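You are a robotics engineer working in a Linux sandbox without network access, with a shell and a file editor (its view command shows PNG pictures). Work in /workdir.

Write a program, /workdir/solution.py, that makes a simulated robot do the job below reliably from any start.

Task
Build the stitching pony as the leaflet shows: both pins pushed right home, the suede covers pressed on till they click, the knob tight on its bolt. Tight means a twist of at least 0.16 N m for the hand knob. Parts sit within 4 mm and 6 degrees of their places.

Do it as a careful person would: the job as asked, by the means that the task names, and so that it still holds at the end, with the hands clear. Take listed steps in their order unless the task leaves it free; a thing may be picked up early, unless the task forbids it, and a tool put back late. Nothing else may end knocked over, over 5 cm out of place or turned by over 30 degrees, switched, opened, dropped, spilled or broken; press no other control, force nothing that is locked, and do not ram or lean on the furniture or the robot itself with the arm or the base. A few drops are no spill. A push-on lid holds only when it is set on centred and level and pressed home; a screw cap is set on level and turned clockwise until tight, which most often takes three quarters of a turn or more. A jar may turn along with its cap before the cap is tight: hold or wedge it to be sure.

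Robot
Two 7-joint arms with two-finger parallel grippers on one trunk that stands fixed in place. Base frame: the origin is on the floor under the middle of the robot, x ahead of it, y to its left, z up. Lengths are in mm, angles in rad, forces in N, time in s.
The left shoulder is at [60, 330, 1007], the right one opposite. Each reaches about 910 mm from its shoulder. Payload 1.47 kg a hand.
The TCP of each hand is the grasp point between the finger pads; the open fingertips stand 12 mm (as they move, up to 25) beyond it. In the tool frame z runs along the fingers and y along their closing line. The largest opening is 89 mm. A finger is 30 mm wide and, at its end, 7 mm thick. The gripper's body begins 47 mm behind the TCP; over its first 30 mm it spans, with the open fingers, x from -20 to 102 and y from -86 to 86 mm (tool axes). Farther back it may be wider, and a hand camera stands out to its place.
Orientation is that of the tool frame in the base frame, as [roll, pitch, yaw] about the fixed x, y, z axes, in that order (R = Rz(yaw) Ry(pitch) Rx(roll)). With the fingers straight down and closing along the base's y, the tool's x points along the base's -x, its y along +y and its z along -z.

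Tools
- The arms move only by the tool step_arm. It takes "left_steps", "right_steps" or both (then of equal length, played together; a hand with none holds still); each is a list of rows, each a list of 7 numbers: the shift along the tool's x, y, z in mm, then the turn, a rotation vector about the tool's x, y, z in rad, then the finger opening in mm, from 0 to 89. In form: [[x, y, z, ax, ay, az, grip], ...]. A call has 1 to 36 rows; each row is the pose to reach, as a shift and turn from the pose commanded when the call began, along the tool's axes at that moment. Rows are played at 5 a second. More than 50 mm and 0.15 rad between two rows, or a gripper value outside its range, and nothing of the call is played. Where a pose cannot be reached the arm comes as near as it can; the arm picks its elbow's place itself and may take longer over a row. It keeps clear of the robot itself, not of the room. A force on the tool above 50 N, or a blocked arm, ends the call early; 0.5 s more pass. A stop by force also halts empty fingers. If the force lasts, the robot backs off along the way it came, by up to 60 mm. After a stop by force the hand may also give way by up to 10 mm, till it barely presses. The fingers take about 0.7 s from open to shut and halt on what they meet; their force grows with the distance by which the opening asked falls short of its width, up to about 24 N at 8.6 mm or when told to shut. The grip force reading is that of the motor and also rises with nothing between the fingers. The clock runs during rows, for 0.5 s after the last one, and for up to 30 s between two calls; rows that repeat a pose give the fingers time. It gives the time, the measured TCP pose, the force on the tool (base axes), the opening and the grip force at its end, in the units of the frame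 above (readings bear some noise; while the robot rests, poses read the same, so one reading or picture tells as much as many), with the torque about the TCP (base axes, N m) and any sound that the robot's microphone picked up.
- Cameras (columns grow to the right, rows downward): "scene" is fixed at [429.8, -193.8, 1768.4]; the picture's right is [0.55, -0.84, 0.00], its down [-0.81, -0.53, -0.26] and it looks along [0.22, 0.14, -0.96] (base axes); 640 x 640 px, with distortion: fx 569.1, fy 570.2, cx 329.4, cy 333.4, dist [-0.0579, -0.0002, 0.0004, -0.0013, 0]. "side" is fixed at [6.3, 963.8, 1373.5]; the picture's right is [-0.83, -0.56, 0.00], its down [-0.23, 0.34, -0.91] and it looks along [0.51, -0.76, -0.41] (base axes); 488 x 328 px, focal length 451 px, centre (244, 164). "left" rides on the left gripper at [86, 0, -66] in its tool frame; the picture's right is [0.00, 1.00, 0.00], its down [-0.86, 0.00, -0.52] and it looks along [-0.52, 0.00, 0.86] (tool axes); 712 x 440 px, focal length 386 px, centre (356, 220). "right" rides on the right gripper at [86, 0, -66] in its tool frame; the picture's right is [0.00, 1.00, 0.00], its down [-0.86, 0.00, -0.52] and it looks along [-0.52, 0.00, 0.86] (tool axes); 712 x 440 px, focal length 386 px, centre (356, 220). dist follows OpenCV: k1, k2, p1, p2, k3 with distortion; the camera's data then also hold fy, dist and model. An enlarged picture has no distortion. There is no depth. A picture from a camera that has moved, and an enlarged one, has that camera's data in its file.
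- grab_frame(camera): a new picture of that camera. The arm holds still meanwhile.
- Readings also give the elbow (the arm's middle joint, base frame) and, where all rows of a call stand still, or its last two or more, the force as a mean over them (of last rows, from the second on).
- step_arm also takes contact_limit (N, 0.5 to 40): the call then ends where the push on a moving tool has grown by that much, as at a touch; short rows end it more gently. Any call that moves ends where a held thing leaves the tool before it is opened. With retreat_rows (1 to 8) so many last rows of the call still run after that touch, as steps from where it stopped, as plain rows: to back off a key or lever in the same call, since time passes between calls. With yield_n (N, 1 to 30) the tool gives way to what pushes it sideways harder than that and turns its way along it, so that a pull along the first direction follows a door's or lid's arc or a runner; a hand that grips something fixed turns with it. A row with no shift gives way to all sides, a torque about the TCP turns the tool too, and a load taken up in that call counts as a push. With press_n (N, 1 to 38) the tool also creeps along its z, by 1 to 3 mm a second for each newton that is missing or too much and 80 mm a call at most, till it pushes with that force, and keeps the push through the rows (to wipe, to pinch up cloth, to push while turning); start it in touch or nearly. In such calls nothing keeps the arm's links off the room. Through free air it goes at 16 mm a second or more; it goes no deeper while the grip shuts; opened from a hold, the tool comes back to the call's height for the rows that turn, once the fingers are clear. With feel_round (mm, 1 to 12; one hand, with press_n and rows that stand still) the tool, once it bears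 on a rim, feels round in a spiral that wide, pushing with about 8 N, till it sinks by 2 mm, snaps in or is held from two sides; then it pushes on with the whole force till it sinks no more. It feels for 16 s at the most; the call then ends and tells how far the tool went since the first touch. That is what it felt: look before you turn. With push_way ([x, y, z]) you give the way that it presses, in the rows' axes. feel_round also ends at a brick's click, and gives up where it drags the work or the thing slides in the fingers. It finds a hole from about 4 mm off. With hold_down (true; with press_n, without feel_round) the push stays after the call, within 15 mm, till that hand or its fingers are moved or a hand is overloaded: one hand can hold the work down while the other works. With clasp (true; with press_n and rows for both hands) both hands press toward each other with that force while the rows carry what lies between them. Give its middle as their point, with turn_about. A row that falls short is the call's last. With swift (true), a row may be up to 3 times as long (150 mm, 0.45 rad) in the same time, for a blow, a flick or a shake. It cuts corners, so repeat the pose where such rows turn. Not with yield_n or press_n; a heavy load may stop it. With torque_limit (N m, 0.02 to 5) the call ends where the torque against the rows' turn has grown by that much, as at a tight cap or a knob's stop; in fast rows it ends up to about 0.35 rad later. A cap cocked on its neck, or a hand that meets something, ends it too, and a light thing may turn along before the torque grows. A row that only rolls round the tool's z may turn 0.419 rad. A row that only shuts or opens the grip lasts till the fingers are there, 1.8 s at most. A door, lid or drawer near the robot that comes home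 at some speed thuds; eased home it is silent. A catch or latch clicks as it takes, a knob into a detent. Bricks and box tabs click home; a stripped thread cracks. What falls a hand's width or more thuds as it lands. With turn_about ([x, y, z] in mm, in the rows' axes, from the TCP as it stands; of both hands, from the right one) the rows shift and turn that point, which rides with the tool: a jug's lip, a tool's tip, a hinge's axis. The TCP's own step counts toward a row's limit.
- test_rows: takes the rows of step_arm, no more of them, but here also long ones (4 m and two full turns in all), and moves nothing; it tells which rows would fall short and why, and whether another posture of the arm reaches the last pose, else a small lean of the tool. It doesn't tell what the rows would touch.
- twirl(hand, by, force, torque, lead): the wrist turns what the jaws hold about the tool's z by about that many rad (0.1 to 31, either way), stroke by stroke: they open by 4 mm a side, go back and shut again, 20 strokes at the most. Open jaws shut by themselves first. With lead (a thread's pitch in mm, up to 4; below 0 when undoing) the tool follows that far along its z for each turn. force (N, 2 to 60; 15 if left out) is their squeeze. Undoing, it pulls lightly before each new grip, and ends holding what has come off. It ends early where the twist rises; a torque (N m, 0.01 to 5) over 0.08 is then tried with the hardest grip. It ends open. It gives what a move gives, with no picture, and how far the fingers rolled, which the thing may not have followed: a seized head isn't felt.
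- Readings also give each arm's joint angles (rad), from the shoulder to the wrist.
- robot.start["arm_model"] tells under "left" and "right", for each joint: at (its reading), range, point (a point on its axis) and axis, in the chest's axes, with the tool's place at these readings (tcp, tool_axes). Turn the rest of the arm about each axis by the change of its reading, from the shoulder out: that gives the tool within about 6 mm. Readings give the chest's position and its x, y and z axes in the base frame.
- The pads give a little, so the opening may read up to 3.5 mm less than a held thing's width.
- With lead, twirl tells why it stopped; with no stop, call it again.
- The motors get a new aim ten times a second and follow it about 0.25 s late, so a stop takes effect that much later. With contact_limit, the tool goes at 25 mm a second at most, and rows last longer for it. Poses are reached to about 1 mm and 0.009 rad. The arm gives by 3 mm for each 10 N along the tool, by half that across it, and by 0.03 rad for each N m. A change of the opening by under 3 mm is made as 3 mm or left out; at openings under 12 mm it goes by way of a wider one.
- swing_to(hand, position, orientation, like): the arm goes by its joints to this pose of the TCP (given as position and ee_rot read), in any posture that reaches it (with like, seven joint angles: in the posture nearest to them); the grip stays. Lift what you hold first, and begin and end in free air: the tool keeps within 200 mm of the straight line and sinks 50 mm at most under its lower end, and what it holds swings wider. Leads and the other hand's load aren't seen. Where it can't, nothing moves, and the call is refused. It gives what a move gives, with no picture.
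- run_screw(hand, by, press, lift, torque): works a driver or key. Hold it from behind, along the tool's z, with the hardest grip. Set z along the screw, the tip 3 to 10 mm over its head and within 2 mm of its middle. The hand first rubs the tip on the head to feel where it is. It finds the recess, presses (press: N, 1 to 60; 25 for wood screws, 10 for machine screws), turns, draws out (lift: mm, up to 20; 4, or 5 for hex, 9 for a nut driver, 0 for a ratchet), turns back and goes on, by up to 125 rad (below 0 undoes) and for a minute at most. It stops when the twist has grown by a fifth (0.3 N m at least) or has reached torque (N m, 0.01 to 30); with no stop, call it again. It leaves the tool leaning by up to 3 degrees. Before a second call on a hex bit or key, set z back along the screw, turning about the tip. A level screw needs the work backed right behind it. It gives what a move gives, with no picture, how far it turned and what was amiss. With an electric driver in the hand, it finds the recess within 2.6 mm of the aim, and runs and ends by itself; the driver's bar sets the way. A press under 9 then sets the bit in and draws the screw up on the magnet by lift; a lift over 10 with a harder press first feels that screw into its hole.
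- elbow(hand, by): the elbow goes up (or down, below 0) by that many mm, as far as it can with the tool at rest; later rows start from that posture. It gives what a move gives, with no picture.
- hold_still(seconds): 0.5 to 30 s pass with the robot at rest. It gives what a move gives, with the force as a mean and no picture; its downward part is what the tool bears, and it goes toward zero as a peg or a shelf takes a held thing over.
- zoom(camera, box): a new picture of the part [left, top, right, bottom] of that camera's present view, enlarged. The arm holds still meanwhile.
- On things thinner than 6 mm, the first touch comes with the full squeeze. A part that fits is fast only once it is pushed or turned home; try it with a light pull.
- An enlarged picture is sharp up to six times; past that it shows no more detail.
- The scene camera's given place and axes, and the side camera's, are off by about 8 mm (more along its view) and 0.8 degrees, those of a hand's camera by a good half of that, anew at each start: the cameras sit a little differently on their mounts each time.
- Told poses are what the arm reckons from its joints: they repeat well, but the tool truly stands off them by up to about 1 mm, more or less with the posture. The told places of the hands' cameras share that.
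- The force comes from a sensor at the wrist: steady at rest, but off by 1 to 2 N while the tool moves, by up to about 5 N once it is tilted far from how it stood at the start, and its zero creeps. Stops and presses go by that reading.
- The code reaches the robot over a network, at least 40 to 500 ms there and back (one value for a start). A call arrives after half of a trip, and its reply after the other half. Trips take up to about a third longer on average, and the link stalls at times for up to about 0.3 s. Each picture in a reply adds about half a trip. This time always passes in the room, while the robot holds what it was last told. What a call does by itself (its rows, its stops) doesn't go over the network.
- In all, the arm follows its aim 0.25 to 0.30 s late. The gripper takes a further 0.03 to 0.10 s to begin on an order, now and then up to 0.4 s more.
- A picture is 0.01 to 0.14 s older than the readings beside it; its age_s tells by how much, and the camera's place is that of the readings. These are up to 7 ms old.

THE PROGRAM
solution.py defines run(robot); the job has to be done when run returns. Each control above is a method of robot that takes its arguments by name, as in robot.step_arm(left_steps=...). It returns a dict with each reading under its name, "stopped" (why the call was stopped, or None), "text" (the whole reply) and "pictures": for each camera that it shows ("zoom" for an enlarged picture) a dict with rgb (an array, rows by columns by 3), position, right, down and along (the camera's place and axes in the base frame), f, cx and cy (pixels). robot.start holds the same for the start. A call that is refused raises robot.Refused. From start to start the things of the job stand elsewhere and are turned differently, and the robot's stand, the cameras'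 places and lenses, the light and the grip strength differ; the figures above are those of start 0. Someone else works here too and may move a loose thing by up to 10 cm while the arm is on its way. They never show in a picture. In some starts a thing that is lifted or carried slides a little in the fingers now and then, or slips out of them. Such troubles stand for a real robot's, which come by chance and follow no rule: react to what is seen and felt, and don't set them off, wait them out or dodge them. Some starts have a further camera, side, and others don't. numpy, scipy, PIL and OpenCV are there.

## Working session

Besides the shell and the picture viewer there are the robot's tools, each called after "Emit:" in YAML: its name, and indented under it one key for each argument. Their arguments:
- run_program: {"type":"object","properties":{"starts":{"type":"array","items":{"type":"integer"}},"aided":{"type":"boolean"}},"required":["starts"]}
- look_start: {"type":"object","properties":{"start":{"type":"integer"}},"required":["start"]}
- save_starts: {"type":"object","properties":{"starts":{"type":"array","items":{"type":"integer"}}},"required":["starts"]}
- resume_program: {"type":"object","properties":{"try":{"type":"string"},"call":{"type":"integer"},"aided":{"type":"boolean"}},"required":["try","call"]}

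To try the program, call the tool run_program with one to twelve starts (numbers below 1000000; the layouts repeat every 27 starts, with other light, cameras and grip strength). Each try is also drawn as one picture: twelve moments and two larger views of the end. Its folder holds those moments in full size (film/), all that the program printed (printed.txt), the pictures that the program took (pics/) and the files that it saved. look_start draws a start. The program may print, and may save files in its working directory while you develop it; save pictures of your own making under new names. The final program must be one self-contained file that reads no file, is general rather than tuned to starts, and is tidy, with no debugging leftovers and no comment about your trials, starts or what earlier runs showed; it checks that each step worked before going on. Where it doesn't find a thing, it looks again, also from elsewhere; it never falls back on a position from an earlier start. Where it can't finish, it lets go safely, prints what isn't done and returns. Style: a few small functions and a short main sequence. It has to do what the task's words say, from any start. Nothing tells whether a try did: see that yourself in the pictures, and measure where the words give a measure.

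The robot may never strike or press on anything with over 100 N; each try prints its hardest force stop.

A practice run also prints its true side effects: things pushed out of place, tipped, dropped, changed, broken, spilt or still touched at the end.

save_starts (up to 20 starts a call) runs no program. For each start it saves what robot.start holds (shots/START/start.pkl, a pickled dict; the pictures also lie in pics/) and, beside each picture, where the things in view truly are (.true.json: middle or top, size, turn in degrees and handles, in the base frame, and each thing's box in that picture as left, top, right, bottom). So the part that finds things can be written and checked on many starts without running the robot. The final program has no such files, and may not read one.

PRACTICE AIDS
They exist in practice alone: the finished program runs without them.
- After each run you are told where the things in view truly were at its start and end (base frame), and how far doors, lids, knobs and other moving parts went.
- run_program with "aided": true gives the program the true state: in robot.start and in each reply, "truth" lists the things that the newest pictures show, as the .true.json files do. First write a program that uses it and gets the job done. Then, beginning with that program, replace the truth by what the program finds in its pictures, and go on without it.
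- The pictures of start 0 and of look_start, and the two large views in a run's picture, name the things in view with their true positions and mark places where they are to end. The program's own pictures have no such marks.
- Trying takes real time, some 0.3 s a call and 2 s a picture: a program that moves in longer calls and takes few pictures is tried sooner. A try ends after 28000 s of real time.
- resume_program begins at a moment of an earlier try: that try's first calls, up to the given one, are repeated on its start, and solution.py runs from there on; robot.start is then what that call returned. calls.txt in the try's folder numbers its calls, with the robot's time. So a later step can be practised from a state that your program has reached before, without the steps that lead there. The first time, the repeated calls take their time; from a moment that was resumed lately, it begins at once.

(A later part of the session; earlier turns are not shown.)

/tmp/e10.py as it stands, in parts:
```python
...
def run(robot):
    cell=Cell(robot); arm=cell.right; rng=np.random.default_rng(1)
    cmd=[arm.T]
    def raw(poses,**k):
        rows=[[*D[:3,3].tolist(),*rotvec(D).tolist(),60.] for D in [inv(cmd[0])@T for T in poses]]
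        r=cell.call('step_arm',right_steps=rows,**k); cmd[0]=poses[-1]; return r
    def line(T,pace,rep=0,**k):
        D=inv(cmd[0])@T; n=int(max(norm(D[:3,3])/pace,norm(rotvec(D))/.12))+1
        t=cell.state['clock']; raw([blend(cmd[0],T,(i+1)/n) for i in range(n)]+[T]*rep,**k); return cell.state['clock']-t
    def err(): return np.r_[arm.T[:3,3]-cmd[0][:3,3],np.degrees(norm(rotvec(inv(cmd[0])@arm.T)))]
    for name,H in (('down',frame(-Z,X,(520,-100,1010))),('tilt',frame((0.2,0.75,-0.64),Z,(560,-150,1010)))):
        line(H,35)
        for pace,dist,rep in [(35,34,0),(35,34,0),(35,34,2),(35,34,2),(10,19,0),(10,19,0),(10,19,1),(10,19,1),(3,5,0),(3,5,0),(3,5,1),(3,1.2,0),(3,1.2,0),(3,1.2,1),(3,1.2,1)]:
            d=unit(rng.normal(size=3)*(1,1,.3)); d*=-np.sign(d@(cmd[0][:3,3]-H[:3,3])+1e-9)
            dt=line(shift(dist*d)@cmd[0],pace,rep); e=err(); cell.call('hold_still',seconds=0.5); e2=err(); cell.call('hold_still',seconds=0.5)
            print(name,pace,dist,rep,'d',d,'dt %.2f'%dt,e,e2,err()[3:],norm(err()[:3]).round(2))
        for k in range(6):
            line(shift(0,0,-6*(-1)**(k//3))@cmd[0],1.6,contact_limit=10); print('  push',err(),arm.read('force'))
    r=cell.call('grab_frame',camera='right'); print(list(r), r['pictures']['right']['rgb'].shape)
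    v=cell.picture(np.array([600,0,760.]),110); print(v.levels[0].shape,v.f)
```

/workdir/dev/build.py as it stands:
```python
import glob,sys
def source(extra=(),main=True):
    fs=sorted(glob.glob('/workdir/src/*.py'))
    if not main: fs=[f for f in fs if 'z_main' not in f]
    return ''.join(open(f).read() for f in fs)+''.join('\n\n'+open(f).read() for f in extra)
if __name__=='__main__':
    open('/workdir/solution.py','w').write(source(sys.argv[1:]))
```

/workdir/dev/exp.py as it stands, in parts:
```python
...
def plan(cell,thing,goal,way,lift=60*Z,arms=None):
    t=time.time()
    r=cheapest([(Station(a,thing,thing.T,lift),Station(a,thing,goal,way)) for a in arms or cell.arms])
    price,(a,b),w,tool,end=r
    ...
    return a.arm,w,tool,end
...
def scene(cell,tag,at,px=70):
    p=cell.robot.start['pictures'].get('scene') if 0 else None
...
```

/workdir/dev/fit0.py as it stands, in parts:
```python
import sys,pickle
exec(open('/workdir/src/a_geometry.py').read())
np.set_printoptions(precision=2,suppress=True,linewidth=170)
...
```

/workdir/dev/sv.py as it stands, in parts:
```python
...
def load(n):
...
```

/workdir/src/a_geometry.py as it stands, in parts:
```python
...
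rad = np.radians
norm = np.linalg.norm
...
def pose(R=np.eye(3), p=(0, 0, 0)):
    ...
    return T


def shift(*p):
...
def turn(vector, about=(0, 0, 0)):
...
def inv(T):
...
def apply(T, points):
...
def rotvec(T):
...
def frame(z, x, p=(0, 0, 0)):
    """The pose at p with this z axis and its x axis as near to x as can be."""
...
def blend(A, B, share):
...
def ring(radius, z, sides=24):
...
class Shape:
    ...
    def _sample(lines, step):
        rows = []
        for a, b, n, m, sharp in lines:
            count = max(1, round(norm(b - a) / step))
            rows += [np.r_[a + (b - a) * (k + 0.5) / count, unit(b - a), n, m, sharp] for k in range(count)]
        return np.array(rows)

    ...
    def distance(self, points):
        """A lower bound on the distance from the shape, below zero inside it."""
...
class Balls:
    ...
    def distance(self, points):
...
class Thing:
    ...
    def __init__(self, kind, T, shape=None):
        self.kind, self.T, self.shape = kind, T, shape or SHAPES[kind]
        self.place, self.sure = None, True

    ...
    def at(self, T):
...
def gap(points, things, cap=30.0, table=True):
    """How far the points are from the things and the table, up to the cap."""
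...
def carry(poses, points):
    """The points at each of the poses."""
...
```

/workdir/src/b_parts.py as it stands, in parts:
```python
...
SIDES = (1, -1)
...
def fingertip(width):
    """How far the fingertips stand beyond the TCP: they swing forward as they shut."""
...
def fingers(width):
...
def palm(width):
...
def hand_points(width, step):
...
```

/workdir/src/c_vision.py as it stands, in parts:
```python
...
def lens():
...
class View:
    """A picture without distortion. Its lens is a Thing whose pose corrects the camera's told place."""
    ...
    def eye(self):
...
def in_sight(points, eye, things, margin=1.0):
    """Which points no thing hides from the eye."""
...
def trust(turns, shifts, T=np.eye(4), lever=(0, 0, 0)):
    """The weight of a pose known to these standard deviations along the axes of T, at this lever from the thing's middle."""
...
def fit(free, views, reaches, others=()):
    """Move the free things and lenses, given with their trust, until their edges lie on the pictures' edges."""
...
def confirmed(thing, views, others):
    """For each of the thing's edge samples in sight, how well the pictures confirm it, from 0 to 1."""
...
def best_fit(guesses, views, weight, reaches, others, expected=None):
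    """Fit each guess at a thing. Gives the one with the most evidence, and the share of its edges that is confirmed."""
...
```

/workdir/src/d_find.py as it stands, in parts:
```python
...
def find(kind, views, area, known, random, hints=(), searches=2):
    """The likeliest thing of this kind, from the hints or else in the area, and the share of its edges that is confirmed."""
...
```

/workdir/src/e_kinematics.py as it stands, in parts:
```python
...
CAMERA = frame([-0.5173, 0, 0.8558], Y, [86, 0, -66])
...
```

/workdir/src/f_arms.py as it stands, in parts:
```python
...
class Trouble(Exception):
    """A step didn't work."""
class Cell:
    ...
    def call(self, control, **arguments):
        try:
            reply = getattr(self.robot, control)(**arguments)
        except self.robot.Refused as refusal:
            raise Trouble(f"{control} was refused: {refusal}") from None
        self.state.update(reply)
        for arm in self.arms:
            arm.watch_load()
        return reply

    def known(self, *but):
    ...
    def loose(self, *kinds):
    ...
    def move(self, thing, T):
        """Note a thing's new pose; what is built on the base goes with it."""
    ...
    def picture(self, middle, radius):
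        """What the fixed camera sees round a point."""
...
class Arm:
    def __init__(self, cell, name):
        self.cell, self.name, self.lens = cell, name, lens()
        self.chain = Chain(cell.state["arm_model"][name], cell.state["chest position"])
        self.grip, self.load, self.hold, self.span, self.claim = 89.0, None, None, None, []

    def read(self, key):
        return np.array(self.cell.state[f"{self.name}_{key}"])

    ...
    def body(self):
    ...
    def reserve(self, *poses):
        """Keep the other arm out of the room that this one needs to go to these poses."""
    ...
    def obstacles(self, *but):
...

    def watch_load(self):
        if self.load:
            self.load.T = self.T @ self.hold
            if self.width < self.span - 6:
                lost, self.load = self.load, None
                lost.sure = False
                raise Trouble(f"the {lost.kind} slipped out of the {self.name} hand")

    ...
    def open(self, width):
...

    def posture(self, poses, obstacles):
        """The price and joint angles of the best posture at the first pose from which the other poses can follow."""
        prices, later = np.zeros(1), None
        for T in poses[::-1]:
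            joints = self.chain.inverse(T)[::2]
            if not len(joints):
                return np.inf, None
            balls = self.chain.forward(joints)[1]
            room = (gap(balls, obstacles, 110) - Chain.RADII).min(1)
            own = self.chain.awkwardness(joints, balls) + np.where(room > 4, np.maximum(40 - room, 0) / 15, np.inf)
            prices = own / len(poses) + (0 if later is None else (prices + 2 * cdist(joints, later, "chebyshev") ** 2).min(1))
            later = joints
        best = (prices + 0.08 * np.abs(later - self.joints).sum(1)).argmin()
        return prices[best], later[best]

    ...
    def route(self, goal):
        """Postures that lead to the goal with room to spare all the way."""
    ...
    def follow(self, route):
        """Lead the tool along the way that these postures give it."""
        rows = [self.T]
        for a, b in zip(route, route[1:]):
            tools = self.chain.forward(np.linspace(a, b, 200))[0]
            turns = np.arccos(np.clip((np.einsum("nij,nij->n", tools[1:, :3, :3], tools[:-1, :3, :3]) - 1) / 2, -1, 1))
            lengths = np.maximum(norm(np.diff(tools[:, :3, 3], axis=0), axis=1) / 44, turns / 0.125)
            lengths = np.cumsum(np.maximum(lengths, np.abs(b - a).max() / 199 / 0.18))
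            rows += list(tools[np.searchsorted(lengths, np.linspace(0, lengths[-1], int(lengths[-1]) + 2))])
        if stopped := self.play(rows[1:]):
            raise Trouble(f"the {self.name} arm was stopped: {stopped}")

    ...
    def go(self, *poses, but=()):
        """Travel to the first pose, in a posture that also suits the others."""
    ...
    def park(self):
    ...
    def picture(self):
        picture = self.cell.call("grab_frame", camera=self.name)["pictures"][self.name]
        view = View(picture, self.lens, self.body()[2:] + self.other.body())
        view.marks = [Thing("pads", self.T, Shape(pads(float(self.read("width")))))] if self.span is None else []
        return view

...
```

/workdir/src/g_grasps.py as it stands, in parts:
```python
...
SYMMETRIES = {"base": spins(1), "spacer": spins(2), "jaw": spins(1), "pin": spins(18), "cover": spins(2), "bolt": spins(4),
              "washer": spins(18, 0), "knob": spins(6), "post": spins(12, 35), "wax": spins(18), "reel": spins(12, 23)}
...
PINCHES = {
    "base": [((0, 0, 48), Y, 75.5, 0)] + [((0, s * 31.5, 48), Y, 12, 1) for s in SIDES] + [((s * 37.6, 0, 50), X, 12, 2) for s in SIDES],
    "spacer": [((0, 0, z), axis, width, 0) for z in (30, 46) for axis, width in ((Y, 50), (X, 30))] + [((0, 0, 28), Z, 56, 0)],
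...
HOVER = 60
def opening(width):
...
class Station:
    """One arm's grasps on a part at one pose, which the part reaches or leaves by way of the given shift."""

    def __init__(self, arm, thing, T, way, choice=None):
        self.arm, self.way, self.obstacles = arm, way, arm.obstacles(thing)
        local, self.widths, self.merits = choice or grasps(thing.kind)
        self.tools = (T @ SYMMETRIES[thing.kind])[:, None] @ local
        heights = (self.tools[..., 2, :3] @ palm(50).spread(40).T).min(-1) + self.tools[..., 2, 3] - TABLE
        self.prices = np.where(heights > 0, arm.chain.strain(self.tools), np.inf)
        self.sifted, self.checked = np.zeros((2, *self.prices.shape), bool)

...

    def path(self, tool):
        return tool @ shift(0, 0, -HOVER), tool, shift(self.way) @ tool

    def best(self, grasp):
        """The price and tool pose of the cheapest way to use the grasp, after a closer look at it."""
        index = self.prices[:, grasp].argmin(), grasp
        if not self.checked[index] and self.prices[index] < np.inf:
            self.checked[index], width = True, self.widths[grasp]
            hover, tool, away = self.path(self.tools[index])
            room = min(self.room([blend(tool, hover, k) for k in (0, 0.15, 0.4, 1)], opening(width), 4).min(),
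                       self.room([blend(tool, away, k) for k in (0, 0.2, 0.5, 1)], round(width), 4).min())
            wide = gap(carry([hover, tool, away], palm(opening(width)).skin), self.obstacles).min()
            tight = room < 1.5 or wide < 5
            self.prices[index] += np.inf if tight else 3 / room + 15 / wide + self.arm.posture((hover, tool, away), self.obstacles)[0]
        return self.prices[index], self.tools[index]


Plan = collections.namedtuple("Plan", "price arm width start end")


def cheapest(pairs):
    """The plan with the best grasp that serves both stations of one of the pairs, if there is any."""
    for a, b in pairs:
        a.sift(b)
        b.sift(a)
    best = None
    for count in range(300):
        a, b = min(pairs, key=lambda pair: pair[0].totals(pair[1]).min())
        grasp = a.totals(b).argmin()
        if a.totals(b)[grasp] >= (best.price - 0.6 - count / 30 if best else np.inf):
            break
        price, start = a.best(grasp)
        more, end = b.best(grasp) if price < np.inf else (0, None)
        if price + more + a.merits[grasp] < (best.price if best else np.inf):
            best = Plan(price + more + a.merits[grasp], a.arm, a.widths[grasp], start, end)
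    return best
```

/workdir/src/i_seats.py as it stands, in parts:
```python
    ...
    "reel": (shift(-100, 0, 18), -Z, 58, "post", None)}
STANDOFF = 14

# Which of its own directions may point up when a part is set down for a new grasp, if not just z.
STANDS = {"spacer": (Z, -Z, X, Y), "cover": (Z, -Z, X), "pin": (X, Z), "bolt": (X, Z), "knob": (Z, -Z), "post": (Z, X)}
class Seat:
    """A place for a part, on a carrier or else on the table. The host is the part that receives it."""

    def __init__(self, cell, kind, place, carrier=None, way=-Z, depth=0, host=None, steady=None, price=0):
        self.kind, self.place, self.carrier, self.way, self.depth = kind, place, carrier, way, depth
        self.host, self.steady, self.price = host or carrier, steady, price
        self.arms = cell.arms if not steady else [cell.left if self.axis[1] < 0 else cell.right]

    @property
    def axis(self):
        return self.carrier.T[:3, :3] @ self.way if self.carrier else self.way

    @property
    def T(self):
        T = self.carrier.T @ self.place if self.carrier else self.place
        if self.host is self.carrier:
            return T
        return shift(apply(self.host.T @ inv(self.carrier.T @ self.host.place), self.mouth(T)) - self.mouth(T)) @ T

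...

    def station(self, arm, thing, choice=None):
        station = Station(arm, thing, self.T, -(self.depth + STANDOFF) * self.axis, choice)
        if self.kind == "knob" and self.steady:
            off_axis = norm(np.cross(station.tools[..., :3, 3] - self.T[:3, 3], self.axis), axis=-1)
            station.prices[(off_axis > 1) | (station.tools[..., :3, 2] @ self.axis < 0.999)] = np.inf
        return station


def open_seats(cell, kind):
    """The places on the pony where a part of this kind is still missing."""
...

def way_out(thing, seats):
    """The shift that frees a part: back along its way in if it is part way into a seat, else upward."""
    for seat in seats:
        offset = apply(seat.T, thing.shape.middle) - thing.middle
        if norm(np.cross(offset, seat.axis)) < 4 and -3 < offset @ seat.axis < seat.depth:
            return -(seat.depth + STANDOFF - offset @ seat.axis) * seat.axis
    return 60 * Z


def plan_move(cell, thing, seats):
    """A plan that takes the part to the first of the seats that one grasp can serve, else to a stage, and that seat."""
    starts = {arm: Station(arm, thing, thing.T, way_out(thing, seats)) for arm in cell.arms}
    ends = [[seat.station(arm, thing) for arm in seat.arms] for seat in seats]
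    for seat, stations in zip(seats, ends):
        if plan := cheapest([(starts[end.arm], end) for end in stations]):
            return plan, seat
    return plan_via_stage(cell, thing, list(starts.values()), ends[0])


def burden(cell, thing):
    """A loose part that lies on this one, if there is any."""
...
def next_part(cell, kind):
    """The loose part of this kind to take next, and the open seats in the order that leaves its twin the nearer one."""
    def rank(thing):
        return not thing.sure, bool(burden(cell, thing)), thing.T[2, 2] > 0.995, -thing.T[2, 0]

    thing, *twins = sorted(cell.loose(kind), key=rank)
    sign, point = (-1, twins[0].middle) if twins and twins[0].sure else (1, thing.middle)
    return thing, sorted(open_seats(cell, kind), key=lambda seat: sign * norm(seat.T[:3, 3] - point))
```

Emit:
run_program:
  starts: [17]

```text
start 17: the program ran to its end; ended at 121 s after 106 calls; force stops 0; side effects: none; picture: runs/027_start17/film.png
truly, at the start (base frame, mm): pony base middle [715.0, -50.0, 769.0], turned -90.0 degrees; spacer block middle [812.0, -106.0, 768.0], turned -56.0 degrees; pony jaw middle [750.0, 296.0, 844.0], turned -94.0 degrees; red headed pin middle [640.0, 290.0, 765.0], turned 174.0 degrees; pony jaw middle [695.0, 243.0, 844.0], turned 125.0 degrees; red headed pin middle [590.0, -383.0, 765.0], turned 178.0 degrees; carriage bolt middle [567.0, 256.0, 765.0], turned 54.0 degrees; wide washer middle [670.0, -265.0, 763.0], turned -180.0 degrees; reel post middle [670.0, -420.0, 784.0], turned 90.0 degrees; waxed thread reel middle [745.0, -428.0, 772.0], turned -49.0 degrees; round wax cake middle [762.0, -361.0, 762.0], turned 178.0 degrees; suede jaw cover middle [852.0,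 129.0, 747.0], turned -179.0 degrees; suede jaw cover middle [654.0, 155.0, 761.0], turned -94.0 degrees; hand knob middle [667.0, -365.0, 762.0], turned 173.0 degrees; jaw board middle [661.0, 240.0, 758.0], turned -94.0 degrees
truly, at the end (base frame, mm): pony base middle [715.0, -50.0, 769.0], turned -90.0 degrees; spacer block middle [812.0, -106.0, 768.0], turned -56.0 degrees; pony jaw middle [750.0, 296.0, 844.0], turned -94.0 degrees; red headed pin middle [640.0, 290.0, 765.0], turned 174.0 degrees; pony jaw middle [695.0, 243.0, 844.0], turned 125.0 degrees; red headed pin middle [590.0, -383.0, 765.0], turned 178.0 degrees; carriage bolt middle [567.0, 256.0, 765.0], turned 54.0 degrees; wide washer middle [670.0, -265.0, 763.0], turned -180.0 degrees; reel post middle [670.0, -420.0, 784.0], turned 90.0 degrees; waxed thread reel middle [745.0, -428.0, 772.0], turned -49.0 degrees; round wax cake middle [762.0, -361.0, 762.0], turned 178.0 degrees; suede jaw cover middle [852.0, 129.0, 747.0], turned -179.0 degrees; suede jaw cover middle [654.0, 155.0, 761.0], turned -94.0 degrees; hand knob middle [667.0, -365.0, 762.0], turned 173.0 degrees; jaw board middle [661.0, 240.0, 758.0], turned -94.0 degrees
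6  95.91] [ 0.1 -0.2  0.2]
  push [-93.74   4.65  42.76  95.91] [ 0.2 -0.2  0. ]
  push [-94.24   4.55  43.16  95.8 ] [ 0.2 -0.2  0.3]
  push [-93.74   4.45  42.76  95.86] [ 0.2 -0.2  0.2]
tilt 35 34 0 d [-0.52 -0.19  0.83] dt 0.80 [-122.85   39.72   24.47  166.52] [-122.75   39.52   24.47  166.52] [166.52] 131.25
tilt 35 34 0 d [0.55 0.83 0.09] dt 0.90 [-152.03  -12.17   -0.28  166.49] [-151.83  -12.27    0.12  166.52] [166.52] 152.32
tilt 35 34 2 d [ 0.74 -0.66  0.14] dt 1.30 [-207.54   17.69    8.9   166.52] [-207.44   17.69    8.8   166.52] [166.52] 208.38
tilt 35 34 2 d [-0.62  0.76 -0.19] dt 1.40 [-158.58  -16.9    -2.49  166.69] [-158.58  -16.9    -2.49  166.69] [166.69] 159.5
tilt 10 19 0 d [-0.02 -1.   -0.08] dt 1.10 [-162.68   15.64   11.73  166.69] [-162.68   15.44   11.43  166.69] [166.69] 163.81
tilt 10 19 0 d [ 0.13  0.67 -0.73] dt 1.00 [-164.62    4.15    5.85  166.74] [-164.62    4.05    6.15  166.74] [166.74] 164.78
tilt 10 19 1 d [-0.98  0.18 -0.12] dt 1.10 [-131.66    2.71    8.5   166.72] [-131.66    2.71    8.7   166.68] [166.68] 131.97
tilt 10 19 1 d [-0.25 -0.81  0.53] dt 1.20 [-126.78   21.42   17.36  166.68] [-126.88   21.42   17.16  166.68] [166.68] 129.83
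tilt 3 5 0 d [-0.2  -0.98  0.07] dt 1.10 [-126.27   29.8    20.41  166.68] [-126.27   29.6    20.31  166.68] [166.68] 131.27
tilt 3 5 0 d [ 0.73 -0.68 -0.07] dt 1.00 [-134.33   34.89   22.15  166.68] [-134.13   34.99   22.15  166.68] [166.68] 140.47
tilt 3 5 1 d [ 0.85 -0.33 -0.42] dt 1.30 [-142.76   38.32   23.35  166.73] [-142.76   38.42   23.25  166.68] [166.68] 149.66
tilt 3 1.2 0 d [ 0.21  0.87 -0.45] dt 0.80 [-143.12   37.38   22.69  166.63] [-142.92   37.28   22.69  166.68] [166.68] 149.45
tilt 3 1.2 0 d [ 0.12 -0.97 -0.21] dt 0.90 [-143.65   39.55   22.85  166.68] [-143.55   39.45   22.95  166.68] [166.68] 150.63
tilt 3 1.2 1 d [ 0.78  0.6  -0.17] dt 1.00 [-145.59   38.13   23.15  166.68] [-145.59   38.23   23.15  166.68] [166.68] 152.3
tilt 3 1.2 1 d [ 0.   -0.95 -0.3 ] dt 1.10 [-145.99   40.47   23.51  166.68] [-145.99   40.37   23.51  166.68] [166.68] 153.3
  push [-145.39   44.37   25.11  166.68] [ 0.4 -0.1 -0.1]
  push [-145.19   49.47   27.21  166.68] [ 0.2 -0.1  0.4]
  push [-144.69   53.67   30.01  166.62] [ 0.3 -0.1  0.1]
  push [-145.49   48.97   27.51  166.68] [0.2 0.  0.2]
  push [-145.49   44.97   25.61  166.68] [-0.3 -0.2  0. ]
  push [-145.39   39.67   23.91  166.68] [0.1 0.1 0.2]
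['stopped', 'text', 'taken', 'pictures'] (440, 712, 3)
(640, 640, 3) 3121.8
```

```bash
cd /workdir; python3 - <<'E'
s=open('/tmp/e10.py').read()
s=s.replace("    cmd=[arm.T]\n","    cmd=[arm.T]; cell.things=[]; cell.left.park(); print(cell.state['text'][-300:])\n")
s=s.replace("        line(H,35)\n","        arm.go(H); cell.call('hold_still',seconds=0.5); print('go',arm.T[:3,3]-H[:3,3]); cmd[0]=arm.T\n")
s=s.replace("print(list(r), r['pictures']['right']['rgb'].shape)","print(r['text'],r['taken'],{k:v for k,v in r['pictures']['right'].items() if k!='rgb'}); print(inv(arm.T)@View(r['pictures']['right'],lens()).told); print(CAMERA)")
open('/tmp/e10.py','w').write(s)
E
python3 dev/build.py /tmp/e10.py
```

```text
(no output)
```

Emit:
run_program:
  starts: [17]

```text
start 17: the program ran to its end; ended at 135 s after 109 calls; force stops 0; side effects: none; picture: runs/028_start17/film.png
truly, at the start (base frame, mm): pony base middle [715.0, -50.0, 769.0], turned -90.0 degrees; spacer block middle [812.0, -106.0, 768.0], turned -56.0 degrees; pony jaw middle [750.0, 296.0, 844.0], turned -94.0 degrees; red headed pin middle [640.0, 290.0, 765.0], turned 174.0 degrees; pony jaw middle [695.0, 243.0, 844.0], turned 125.0 degrees; red headed pin middle [590.0, -383.0, 765.0], turned 178.0 degrees; carriage bolt middle [567.0, 256.0, 765.0], turned 54.0 degrees; wide washer middle [670.0, -265.0, 763.0], turned -180.0 degrees; reel post middle [670.0, -420.0, 784.0], turned 90.0 degrees; waxed thread reel middle [745.0, -428.0, 772.0], turned -49.0 degrees; round wax cake middle [762.0, -361.0, 762.0], turned 178.0 degrees; suede jaw cover middle [852.0, 129.0, 747.0], turned -179.0 degrees; suede jaw cover middle [654.0, 155.0, 761.0], turned -94.0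 degrees; hand knob middle [667.0, -365.0, 762.0], turned 173.0 degrees; jaw board middle [661.0, 240.0, 758.0], turned -94.0 degrees
truly, at the end (base frame, mm): pony base middle [715.0, -50.0, 769.0], turned -90.0 degrees; spacer block middle [812.0, -106.0, 768.0], turned -56.0 degrees; pony jaw middle [750.0, 296.0, 844.0], turned -94.0 degrees; red headed pin middle [640.0, 290.0, 765.0], turned 174.0 degrees; pony jaw middle [695.0, 243.0, 844.0], turned 125.0 degrees; red headed pin middle [590.0, -383.0, 765.0], turned 178.0 degrees; carriage bolt middle [567.0, 256.0, 765.0], turned 54.0 degrees; wide washer middle [670.0, -265.0, 763.0], turned -180.0 degrees; reel post middle [670.0, -420.0, 784.0], turned 90.0 degrees; waxed thread reel middle [745.0, -428.0, 772.0], turned -49.0 degrees; round wax cake middle [762.0, -361.0, 762.0], turned 178.0 degrees; suede jaw cover middle [852.0, 129.0, 747.0], turned -179.0 degrees; suede jaw cover middle [654.0, 155.0, 761.0], turned -94.0 degrees; hand knob middle [667.0, -365.0, 762.0], turned 173.0 degrees; pony parts board middle [685.0, -340.0, 754.0], turned -90.0 degrees
1 0.  0.2]
  push [-0.2  -0.2   0.51  0.  ] [-0.1 -0.2  0.1]
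  push [ 0.4  -0.    0.21  0.  ] [-0.1 -0.4  0.3]
go [ 0.  -0.6  2.2]
tilt 35 34 0 d [ 0.52  0.19 -0.83] dt 0.80 [ 0.45 -0.82  0.13  0.11] [-0.05 -0.02 -0.07  0.  ] [0.] 0.08
tilt 35 34 0 d [-0.55 -0.83 -0.09] dt 1.10 [-0.07 -0.33  0.18  0.11] [0.23 0.27 0.28 0.  ] [0.] 0.48
tilt 35 34 2 d [-0.74  0.66 -0.14] dt 1.20 [ 0.04  0.11 -0.5   0.43] [ 0.24  0.01 -0.1   0.35] [0.35] 0.26
tilt 35 34 2 d [ 0.62 -0.76  0.19] dt 1.30 [-0.02 -0.8  -0.01  0.35] [-0.22 -0.6  -0.11  0.35] [0.35] 0.65
tilt 10 19 0 d [0.02 1.   0.08] dt 1.10 [ 0.38 -0.44 -0.53  0.35] [ 0.18 -0.44 -0.63  0.35] [0.35] 0.82
tilt 10 19 0 d [-0.13 -0.67  0.73] dt 1.10 [-0.48  0.25 -0.55  0.45] [-0.48  0.35 -0.85  0.35] [0.35] 1.04
tilt 10 19 1 d [ 0.98 -0.18  0.12] dt 1.20 [-0.24 -0.41 -0.4   0.45] [-0.44 -0.21 -0.3   0.35] [0.45] 0.63
tilt 10 19 1 d [ 0.25  0.81 -0.53] dt 1.30 [-0.02  0.38 -0.06  0.45] [-0.12  0.08 -0.06  0.35] [0.35] 0.16
tilt 3 5 0 d [ 0.2   0.98 -0.07] dt 1.10 [0.27 0.5  0.29 0.55] [0.27 0.2  0.19 0.35] [0.35] 0.46
tilt 3 5 0 d [-0.73  0.68  0.07] dt 1.00 [ 0.03  0.11 -0.65  0.45] [ 0.23 -0.19 -0.45  0.35] [0.35] 0.54
tilt 3 5 1 d [-0.85  0.33  0.42] dt 1.30 [-0.04 -0.22 -0.05  0.45] [ 0.06 -0.42 -0.05  0.35] [0.35] 0.43
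tilt 3 1.2 0 d [-0.21 -0.87  0.45] dt 0.80 [-0.18 -0.48 -0.39  0.35] [-0.18 -0.58 -0.39  0.35] [0.35] 0.73
tilt 3 1.2 0 d [-0.12  0.97  0.21] dt 0.90 [ 0.35 -0.25  0.25  0.45] [ 0.35 -0.45  0.15  0.35] [0.35] 0.59
tilt 3 1.2 1 d [-0.78 -0.6   0.17] dt 1.00 [ 0.49 -0.03 -0.05  0.35] [ 0.49 -0.03 -0.05  0.35] [0.35] 0.5
tilt 3 1.2 1 d [-0.    0.95  0.3 ] dt 1.10 [-0.21 -0.17 -0.41  0.45] [-0.11 -0.27 -0.41  0.35] [0.35] 0.51
  push [-0.11 -0.17 -0.01  0.45] [0.1 0.  0.4]
  push [-0.21 -0.07  0.39  0.45] [ 0.  -0.4  0.4]
  push [-0.61  0.03 -0.51  0.45] [ 0.2 -0.1  0.7]
  push [-0.61  0.13  0.49  0.45] [ 0.  -0.3  0.2]
  push [-0.61 -0.17 -0.51  0.45] [ 0.  -0.4  0.4]
  push [-0.31  0.33  0.09  0.45] [-0.1 -0.2  0.4]
taken  {'position': array([ 568.9, -142. , 1103.6]), 'right': array([ 0.97, -0.26, -0.  ]), 'down': array([-0.25, -0.91, -0.33]), 'along': array([ 0.08,  0.32, -0.94]), 'f': 386.4, 'cx': 356.0, 'cy': 220.0, 'age_s': 0.04}
[[ -0.    -0.86  -0.52  87.32]
 [  1.    -0.     0.    -0.16]
 [ -0.    -0.52   0.86 -66.4 ]
 [  0.     0.     0.     1.  ]]
[[  0.    -0.86  -0.52  86.  ]
 [  1.     0.     0.     0.  ]
 [  0.    -0.52   0.86 -66.  ]
 [  0.     0.     0.     1.  ]]
(640, 640, 3) 3121.8
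```

```bash
cd /workdir; cat runs/028_start17/printed.txt
```

```text
.9
right_finger_force: 0.0
right_joint angles: [1.035, -0.419, -0.368, 2.061, -0.147, 1.477, -2.433]
right_elbow: [37.9, -404.0, 1295.0]
left joints allow a turn about the tool's z of: [4.363, -5.236]
chest position: [-0.1, 0.0, 1007.0]
chest axes: [[1.0, 0.0, 0.0], [0.0, 1.0, 0.0], [0.0, 0.0, 1.0]]
go [-0.8 -0.1  0.4]
down 35 34 0 d [0.39 0.92 0.11] dt 1.40 [-0.4   0.45 -0.06  0.  ] [-0.4   0.35 -0.06  0.  ] [0.] 0.54
down 35 34 0 d [ 0.82 -0.57 -0.08] dt 0.80 [ 0.07  0.68 -0.2   0.11] [-0.03  0.48 -0.2   0.  ] [0.] 0.57
down 35 34 2 d [-0.67  0.73  0.14] dt 1.30 [-0.77 -0.05  0.35  0.  ] [-0.67 -0.25  0.25  0.  ] [0.] 0.73
down 35 34 2 d [-0.87 -0.08 -0.49] dt 1.30 [ 0.12  0.   -0.25  0.  ] [ 0.22  0.   -0.25  0.  ] [0.] 0.27
down 10 19 0 d [0.96 0.21 0.19] dt 1.00 [ 0.   -0.23  0.07  0.11] [-0.4  -0.03  0.07  0.  ] [0.] 0.4
down 10 19 0 d [-0.99 -0.07  0.14] dt 1.10 [-0.24  0.22 -0.08  0.  ] [ 0.26  0.02 -0.08  0.  ] [0.] 0.16
down 10 19 1 d [ 0.95  0.31 -0.  ] dt 1.20 [ 0.11 -0.12  0.08  0.17] [-0.09 -0.02  0.18  0.01] [0.01] 0.2
down 10 19 1 d [ 0.2  -0.95 -0.22] dt 1.30 [-0.25 -0.    0.5   0.13] [-0.25  0.2   0.4   0.06] [0.06] 0.51
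down 3 5 0 d [-0.82 -0.57 -0.02] dt 1.10 [-0.14  0.06  0.08  0.06] [0.16 0.06 0.08 0.06] [0.06] 0.2
down 3 5 0 d [ 0.88 -0.45 -0.14] dt 1.00 [0.14 0.19 0.47 0.13] [0.14 0.09 0.27 0.  ] [0.] 0.4
down 3 5 1 d [ 0.88 -0.46 -0.05] dt 1.20 [ 0.61 -0.28 -0.5   0.13] [ 0.41 -0.18 -0.4   0.  ] [0.] 0.6
down 3 1.2 0 d [-0.95 -0.3  -0.09] dt 0.80 [ 0.35 -0.22  0.01  0.  ] [ 0.45 -0.22  0.01  0.  ] [0.] 0.51
down 3 1.2 0 d [-0.3  -0.95  0.03] dt 0.80 [-0.09  0.42 -0.42  0.11] [ 0.01  0.52 -0.32  0.  ] [0.] 0.54
down 3 1.2 1 d [ 0.09 -0.98 -0.16] dt 1.00 [-0.39 -0.4  -0.13  0.11] [-0.29 -0.3   0.07  0.  ] [0.] 0.43
down 3 1.2 1 d [-0.08 -1.   -0.03] dt 1.10 [ 0.2  -0.3   0.01  0.  ] [ 0.2  -0.2   0.01  0.  ] [0.] 0.28
  push [ 0.2  -0.    0.11  0.  ] [-0.4 -0.2  0.1]
  push [ 0.2  -0.1  -0.09  0.11] [0.4 0.  0.3]
  push [ 0.1  -0.    0.71  0.  ] [0.2 0.1 0.2]
  push [-0.3  -0.3   0.91  0.  ] [0.1 0.  0.2]
  push [-0.2  -0.2   0.51  0.  ] [-0.1 -0.2  0.1]
  push [ 0.4  -0.    0.21  0.  ] [-0.1 -0.4  0.3]
go [ 0.  -0.6  2.2]
tilt 35 34 0 d [ 0.52  0.19 -0.83] dt 0.80 [ 0.45 -0.82  0.13  0.11] [-0.05 -0.02 -0.07  0.  ] [0.] 0.08
tilt 35 34 0 d [-0.55 -0.83 -0.09] dt 1.10 [-0.07 -0.33  0.18  0.11] [0.23 0.27 0.28 0.  ] [0.] 0.48
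tilt 35 34 2 d [-0.74  0.66 -0.14] dt 1.20 [ 0.04  0.11 -0.5   0.43] [ 0.24  0.01 -0.1   0.35] [0.35] 0.26
tilt 35 34 2 d [ 0.62 -0.76  0.19] dt 1.30 [-0.02 -0.8  -0.01  0.35] [-0.22 -0.6  -0.11  0.35] [0.35] 0.65
tilt 10 19 0 d [0.02 1.   0.08] dt 1.10 [ 0.38 -0.44 -0.53  0.35] [ 0.18 -0.44 -0.63  0.35] [0.35] 0.82
tilt 10 19 0 d [-0.13 -0.67  0.73] dt 1.10 [-0.48  0.25 -0.55  0.45] [-0.48  0.35 -0.85  0.35] [0.35] 1.04
tilt 10 19 1 d [ 0.98 -0.18  0.12] dt 1.20 [-0.24 -0.41 -0.4   0.45] [-0.44 -0.21 -0.3   0.35] [0.45] 0.63
tilt 10 19 1 d [ 0.25  0.81 -0.53] dt 1.30 [-0.02  0.38 -0.06  0.45] [-0.12  0.08 -0.06  0.35] [0.35] 0.16
tilt 3 5 0 d [ 0.2   0.98 -0.07] dt 1.10 [0.27 0.5  0.29 0.55] [0.27 0.2  0.19 0.35] [0.35] 0.46
tilt 3 5 0 d [-0.73  0.68  0.07] dt 1.00 [ 0.03  0.11 -0.65  0.45] [ 0.23 -0.19 -0.45  0.35] [0.35] 0.54
tilt 3 5 1 d [-0.85  0.33  0.42] dt 1.30 [-0.04 -0.22 -0.05  0.45] [ 0.06 -0.42 -0.05  0.35] [0.35] 0.43
tilt 3 1.2 0 d [-0.21 -0.87  0.45] dt 0.80 [-0.18 -0.48 -0.39  0.35] [-0.18 -0.58 -0.39  0.35] [0.35] 0.73
tilt 3 1.2 0 d [-0.12  0.97  0.21] dt 0.90 [ 0.35 -0.25  0.25  0.45] [ 0.35 -0.45  0.15  0.35] [0.35] 0.59
tilt 3 1.2 1 d [-0.78 -0.6   0.17] dt 1.00 [ 0.49 -0.03 -0.05  0.35] [ 0.49 -0.03 -0.05  0.35] [0.35] 0.5
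tilt 3 1.2 1 d [-0.    0.95  0.3 ] dt 1.10 [-0.21 -0.17 -0.41  0.45] [-0.11 -0.27 -0.41  0.35] [0.35] 0.51
  push [-0.11 -0.17 -0.01  0.45] [0.1 0.  0.4]
  push [-0.21 -0.07  0.39  0.45] [ 0.  -0.4  0.4]
  push [-0.61  0.03 -0.51  0.45] [ 0.2 -0.1  0.7]
  push [-0.61  0.13  0.49  0.45] [ 0.  -0.3  0.2]
  push [-0.61 -0.17 -0.51  0.45] [ 0.  -0.4  0.4]
  push [-0.31  0.33  0.09  0.45] [-0.1 -0.2  0.4]
taken  {'position': array([ 568.9, -142. , 1103.6]), 'right': array([ 0.97, -0.26, -0.  ]), 'down': array([-0.25, -0.91, -0.33]), 'along': array([ 0.08,  0.32, -0.94]), 'f': 386.4, 'cx': 356.0, 'cy': 220.0, 'age_s': 0.04}
[[ -0.    -0.86  -0.52  87.32]
 [  1.    -0.     0.    -0.16]
 [ -0.    -0.52   0.86 -66.4 ]
 [  0.     0.     0.     1.  ]]
[[  0.    -0.86  -0.52  86.  ]
 [  1.     0.     0.     0.  ]
 [  0.    -0.52   0.86 -66.  ]
 [  0.     0.     0.     1.  ]]
(640, 640, 3) 3121.8
```

```bash
cd /workdir
python3 - <<'E'
s=open('src/f_arms.py').read()
s=s.replace('''        self.state.update(reply)
        for arm in self.arms:
            arm.watch_load()
        return reply
''','''        self.state.update(reply)
        return reply
''')
s=s.replace('''        self.grip, self.load, self.hold, self.span, self.claim = 89.0, None, None, None, []
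''','''        self.grip, self.load, self.hold, self.span, self.claim = 89.0, None, None, None, []
        self.T = self.aim = self.reading()
        self.mount = inv(self.T) @ View(cell.state["pictures"][name], self.lens).told
''')
s=s.replace('''    @property
    def T(self):
        return pose(Rotation.from_euler''','''    def reading(self):
        return pose(Rotation.from_euler''')
a=s.index("    def watch_load(self):"); b=s.index("    def posture(")
s=s[:a]+'''    def settle(self, T):
        """Note where the tool is, and with it the load, unless that has slipped out."""
        self.T = T
        if self.load:
            self.load.T = T @ self.hold
            if self.width < max(self.span - 6, self.span / 2):
                lost, self.load, self.span = self.load, None, None
                lost.sure = False
                raise Trouble(f"the {lost.kind} slipped out of the {self.name} hand")

    def step(self, poses, **options):
        """Play the poses in one call. Gives the reason if that ended early."""
        start, end = self.aim, poses[-1]
        rows = [[*D[:3, 3].tolist(), *rotvec(D).tolist(), self.grip] for D in inv(start) @ poses]
        reply = self.cell.call("step_arm", **{self.name + "_steps": rows}, **options)
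        T, way, stopped = self.reading(), end[:3, 3] - start[:3, 3], reply["stopped"]
        if stopped and "row's line" in stopped:
            self.aim = blend(start, end, (T[:3, 3] - start[:3, 3]) @ way / (way @ way + 1e-9))
        elif stopped or "press_n" in options or norm(T[:3, 3] - end[:3, 3]) > 6 or norm(rotvec(inv(T) @ end)) > 0.05:
            self.aim, stopped = T, stopped or "out of reach" in reply["text"] and "a pose was out of reach"
        elif end is not start:
            self.aim = blend(end, T, 0.3)
        if self.load and "snap" in reply["text"]:
            self.load.clicked = True
        self.settle(T)
        return stopped

    def play(self, poses, **options):
        for chunk in np.array_split(poses, (len(poses) + 35) // 36):
            if stopped := self.step(chunk, **options):
                return stopped

    def line(self, T, pace=35, **options):
        """Move straight to the pose, by so many mm a row."""
        D = inv(self.aim) @ T
        count = int(max(norm(D[:3, 3]) / pace, norm(rotvec(D)) / 0.12)) + 1
        return self.play([blend(self.aim, T, (k + 1) / count) for k in range(count)], **options)

    def open(self, width):
        if width != self.grip:
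            self.grip = float(width)
            self.step([self.aim])

'''+s[b:]
s=s.replace("        rows = [self.T]\n        for a, b in zip(route, route[1:]):","        rows = []\n        for a, b in zip(route, route[1:]):")
s=s.replace("self.play(rows[1:])","self.play(rows)")
s=s.replace('''        picture = self.cell.call("grab_frame", camera=self.name)["pictures"][self.name]
        view = View(picture, self.lens, self.body()[2:] + self.other.body())
''','''        view = View(self.cell.call("grab_frame", camera=self.name)["pictures"][self.name], self.lens)
        self.settle(view.told @ inv(self.mount))
        view.blockers = self.body()[2:] + self.other.body()
''')
open('src/f_arms.py','w').write(s)

s=open('src/a_geometry.py').read()
s=s.replace("self.place, self.sure = None, True","self.place, self.sure, self.clicked = None, True, False")
open('src/a_geometry.py','w').write(s)

s=open('src/g_grasps.py').read()
s=s.replace('''"base": [((0, 0, 48), Y, 75.5, 0)] + [((0, s * 31.5, 48), Y, 12, 1) for s in SIDES] + [((s * 37.6, 0, 50), X, 12, 2) for s in SIDES],''',
'''"base": [((x, 0, 46), Y, 75.5, abs(x) / 15) for x in (-30, 0, 30)] + [((0, s * 31.5, 48), Y, 12, 3) for s in SIDES]
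            + [((s * 37.6, 0, 50), X, 12, 4) for s in SIDES],''')
s=s.replace('''    def __init__(self, arm, thing, T, way, choice=None):
        self.arm, self.way, self.obstacles = arm, way, arm.obstacles(thing)''','''    def __init__(self, arm, thing, T, way, choice=None):
        self.arm, self.way, self.stroke, self.obstacles = arm, way, 0, arm.obstacles(thing)''')
a=s.index("    def path(self, tool):"); b=s.index("def cheapest(")
s=s[:a]+'''    def path(self, tool):
        """The tool's poses on coming in empty, on turning to and fro if it has a stroke, and on leaving with the part."""
        turns = [tool @ turn(share * self.stroke * Z) for share in (0.5, 1, 0.5, 0) if self.stroke]
        return [tool @ shift(0, 0, -HOVER), tool, *turns, shift(self.way) @ tool]

    def best(self, grasp):
        """The price and tool pose of the cheapest way to use the grasp, after a closer look at it."""
        index = self.prices[:, grasp].argmin(), grasp
        if not self.checked[index] and self.prices[index] < np.inf:
            self.checked[index], width = True, self.widths[grasp]
            hover, tool, *_, away = path = self.path(self.tools[index])
            room = min(self.room([blend(tool, hover, k) for k in (0, 0.15, 0.4, 1)], opening(width), 4).min(),
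                       self.room([blend(tool, away, k) for k in (0, 0.2, 0.5, 1)], round(width), 4).min())
            swept = [T @ turn(angle * Z) for angle in np.arange(0, self.stroke + 0.1, 0.2) for T in (hover, tool)]
            wide = gap(carry([*swept, away], palm(opening(width)).skin), self.obstacles).min()
            tight = room < 1.5 or wide < 5
            self.prices[index] += np.inf if tight else 3 / room + 15 / wide + self.arm.posture(path, self.obstacles)[0]
        return self.prices[index], self.tools[index]


Plan = collections.namedtuple("Plan", "price arm width source start target end")


'''+s[b:]
s=s.replace("a.widths[grasp], start, end)","a.widths[grasp], a, start, b, end)")
open('src/g_grasps.py','w').write(s)

s=open('src/i_seats.py').read()
s=s.replace('''STANDOFF = 14
''','''STANDOFF = 14
STROKE = rad(120)
''')
s=s.replace('''    def station(self, arm, thing, choice=None):''','''    def short(self, thing):
        """How far the part stands out of the seat; infinite if it isn't in line with it."""
        short = (apply(self.T, thing.shape.middle) - thing.middle) @ self.axis
        stray = thing.shape.distance(apply(inv(self.T) @ shift(short * self.axis) @ thing.T, thing.shape.corners)).max()
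        return short if stray < 6 and short > -10 else np.inf

    def station(self, arm, thing, choice=None):''')
s=s.replace('''@ self.axis < 0.999)] = np.inf
''','''@ self.axis < 0.999)] = np.inf
            station.stroke = STROKE
''')
a=s.index("def way_out("); b=s.index("def plan_move(")
s=s[:a]+'''def way_out(thing, seats):
    """The shift that frees a part: back along its way in if it is part way into a seat, else upward."""
    for seat in seats:
        if seat.short(thing) < seat.depth:
            return -(seat.depth + STANDOFF - seat.short(thing)) * seat.axis
    return 60 * Z


'''+s[b:]
s=s.replace('''        return not thing.sure, bool(burden(cell, thing)), thing.T[2, 2] > 0.995, -thing.T[2, 0]

    thing, *twins = sorted(cell.loose(kind), key=rank)
''','''        entered = any(seat.short(thing) < seat.depth for seat in seats)
        return not entered, not thing.sure, bool(burden(cell, thing)), thing.T[2, 2] > 0.995, -thing.T[2, 0]

    seats = open_seats(cell, kind)
    thing, *twins = sorted(cell.loose(kind), key=rank)
''')
s=s.replace("sorted(open_seats(cell, kind), key=lambda seat: sign","sorted(seats, key=lambda seat: sign")
open('src/i_seats.py','w').write(s)
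E
cat > src/j_hands.py <<'E'


# ---------------------------------------------------------------- taking, measuring and letting go

NUDGED = trust((0.004, 0.004, 0.03), (2, 2, 1))
DRIFT = trust(0.001, 1)


def recheck(cell, thing, views, weight, lenses=()):
    """Correct a thing's pose by the views, and make sure that it is still there."""
    copy, others = thing.at(thing.T), cell.known(thing)
    fit({copy: weight, **dict.fromkeys(lenses, DRIFT)}, views, (4, 2.5, 1.5, 1.2), others)
    if (confirmed(copy, views, others) - 0.35).sum() < -8:
        raise Trouble(f"the {thing.kind} isn't where it was")
    cell.move(thing, copy.T)


def see_load(arm, views):
    """Measure how the load sits between the fingers."""
    thing, pads = arm.load, (fingertip(arm.span) - 8) * Z
    slips = [np.eye(4)] + [turn(s * angle * Y, pads) for s in SIDES for angle in (0.15, 0.35)]
    slips += [shift(6 * s * way) for s in SIDES for way in (X, Z)]
    weight = trust((0.03, 0.12, 0.03), (3, 0.5, 3), arm.T, apply(arm.T, pads) - thing.middle)
    guesses = [thing.at(arm.T @ slip @ arm.hold) for slip in slips]
    thing.T = best_fit(guesses, views, weight, (4, 2.5, 1.5, 1.2), arm.cell.known(thing), thing)[0].T
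    arm.carry(thing)


def see_seat(arm, seat):
    """Measure the seat's carrier and host in new pictures, and give these."""
    cell, views, mouth = arm.cell, [arm.picture()], seat.mouth(seat.T)
    if seat.carrier:
        if in_sight(mouth[None], cell.scene.eye, arm.body()[:2] + arm.other.body()[:2], 5)[0]:
            views.append(cell.picture(mouth, 120))
            views[1].lens = cell.scene.lens.at(cell.scene.lens.T)
        recheck(cell, seat.carrier, views, NUDGED, [view.lens for view in views[1:]])
    if seat.host is not seat.carrier:
        seat.host.T = seat.carrier.T @ seat.host.place
        recheck(cell, seat.host, views, trust(0.015, 0.5, lever=seat.host.T[:3, 3] - seat.host.middle))
    return views


def grip(plan, thing):
    """Shut the hand on a thing as planned, after a last look at it."""
    arm, grasp = plan.arm, inv(thing.T) @ plan.start
    arm.open(opening(plan.width))
    arm.go(*plan.source.path(plan.start), but=[thing])
    recheck(arm.cell, thing, [arm.picture()], trust(0.02, 1))
    tool = thing.T @ grasp
    if not (arm.line(tool @ shift(0, 0, -30), 20) or arm.line(tool, 4, contact_limit=8)):
        arm.open(0)
        if abs(arm.width - plan.width) < 3.5:
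            arm.span = arm.width
            return grasp
    arm.open(opening(plan.width))
    arm.line(tool @ shift(0, 0, -HOVER), 15)
    raise Trouble(f"the {arm.name} hand got no good hold on the {thing.kind}")


def pick(plan, thing):
    arm = plan.arm
    arm.other.park()
    grasp = grip(plan, thing)
    thing.T = arm.T @ inv(grasp)
    arm.carry(thing)
    if stopped := arm.line(shift(plan.source.way) @ arm.aim, 8):
        raise Trouble(f"the {thing.kind} doesn't come free: {stopped}")
    see_load(arm, [arm.picture()])


def steady(arm, thing):
    """Hold a part of the pony, with the fingers side by side so that they don't lift it."""
    station = Station(arm, thing, thing.T, 0 * Z)
    station.prices += 3 * np.abs(station.tools[..., 2, 1])
    if not (plan := cheapest([(station, station)])):
        raise Trouble(f"the {arm.name} hand can't get at the {thing.kind}")
    grip(plan, thing)


def let_go(arm):
    width, arm.span = arm.span, None
    arm.carry(None)
    arm.open(opening(width))
    arm.line(arm.aim @ shift(0, 0, -HOVER), 12)
    arm.reserve()
E
cat > src/k_fitting.py <<'E'


# ---------------------------------------------------------------- fitting parts

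PROBES = np.vstack([0 * Z, ring(1.3, 0, 5)[[0, 2, 4, 1, 3]], ring(2.5, 0, 7)[[3, 0, 4, 1, 5, 2, 6]]])
HOME = 2.0
PITCH, TIGHT = 1.5, 0.28


def push(arm, tool, axis, force, pace=1.6):
    """Go along the axis through the tool pose until the push has grown by the force."""
    return arm.line(shift((1 + 0.3 * force) * axis) @ tool, pace, contact_limit=force)


def insert(arm, seat, aim):
    """Push the load into its seat; where it bears on a rim, measure again and try a little to the side."""
    thing, out = arm.load, seat.depth + 4
    for probe in PROBES if seat.carrier else PROBES[:2]:
        see_load(arm, see_seat(arm, seat))
        aside = apply(frame(seat.axis, X), probe) * (1 if out > seat.depth - 4 else 0.5)
        tool = shift(aside) @ aim()
        if gap(apply(tool, hand_points(arm.width, 4)), arm.obstacles()).min() < -1.5:
            raise Trouble(f"the {thing.kind} sits askew in the hand")
        arm.line(shift(-out * seat.axis) @ tool, 6)
        push(arm, tool, seat.axis, 10 if seat.carrier else 5)
        if seat.short(thing) < 4:
            see_load(arm, [arm.picture()])
        if seat.short(thing) < 4:
            return
        out = min((apply(seat.T, thing.shape.middle) - thing.middle) @ seat.axis + 4, seat.depth + 5)
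        arm.line(shift(-5 * seat.axis) @ arm.aim, 3)
    raise Trouble(f"the {thing.kind} doesn't go in")


def screw(arm, angle, pace, lead=PITCH, **options):
    """Roll the tool by the angle, following the thread. Gives how far it turned, and whether the twist stopped it."""
    start, angles = arm.aim, np.linspace(0, angle, int(abs(angle) / pace) + 2)[1:]
    stopped = arm.play([start @ turn(a * Z) @ shift(0, 0, lead * a / 2 / np.pi) for a in angles], **options)
    return rotvec(inv(start) @ arm.aim)[2], bool(stopped)


def start_thread(arm):
    """Turn the knob under a light push, and try with a light pull whether the thread has taken it."""
    screw(arm, STROKE, 0.2, press_n=5)
    start = arm.aim
    taken = arm.line(start @ shift(0, 0, -4), 1, contact_limit=4)
    arm.line(start, 2)
    return taken


def put(plan, seat):
    """Carry the load to its seat and fit it there, while the other hand holds against a sideways push."""
    arm, thing = plan.arm, plan.arm.load
    spin = min(SYMMETRIES[thing.kind], key=lambda S: norm(rotvec(inv(seat.T @ S) @ plan.end @ arm.hold)))

    def aim():
        return seat.T @ spin @ inv(arm.hold)

    arm.go(*plan.target.path(aim())[::-1])
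    arm.reserve(*plan.target.path(aim()))
    if seat.steady:
        steady(arm.other, seat.steady)
    try:
        insert(arm, seat, aim)
        if seat.host and thing.kind == "cover":
            push(arm, arm.aim, seat.axis, 32, 1)
        if seat.host and thing.kind == "knob" and not start_thread(arm):
            raise Trouble("the thread doesn't take the knob")
    except Trouble:
        if arm.load:
            arm.line(shift(plan.target.way) @ arm.aim @ shift(), 5)
        raise
    let_go(arm)
    if seat.steady:
        let_go(arm.other)
    recheck(arm.cell, thing, see_seat(arm, seat), trust(0.02, 1))
E
```

```text
(no output)
```

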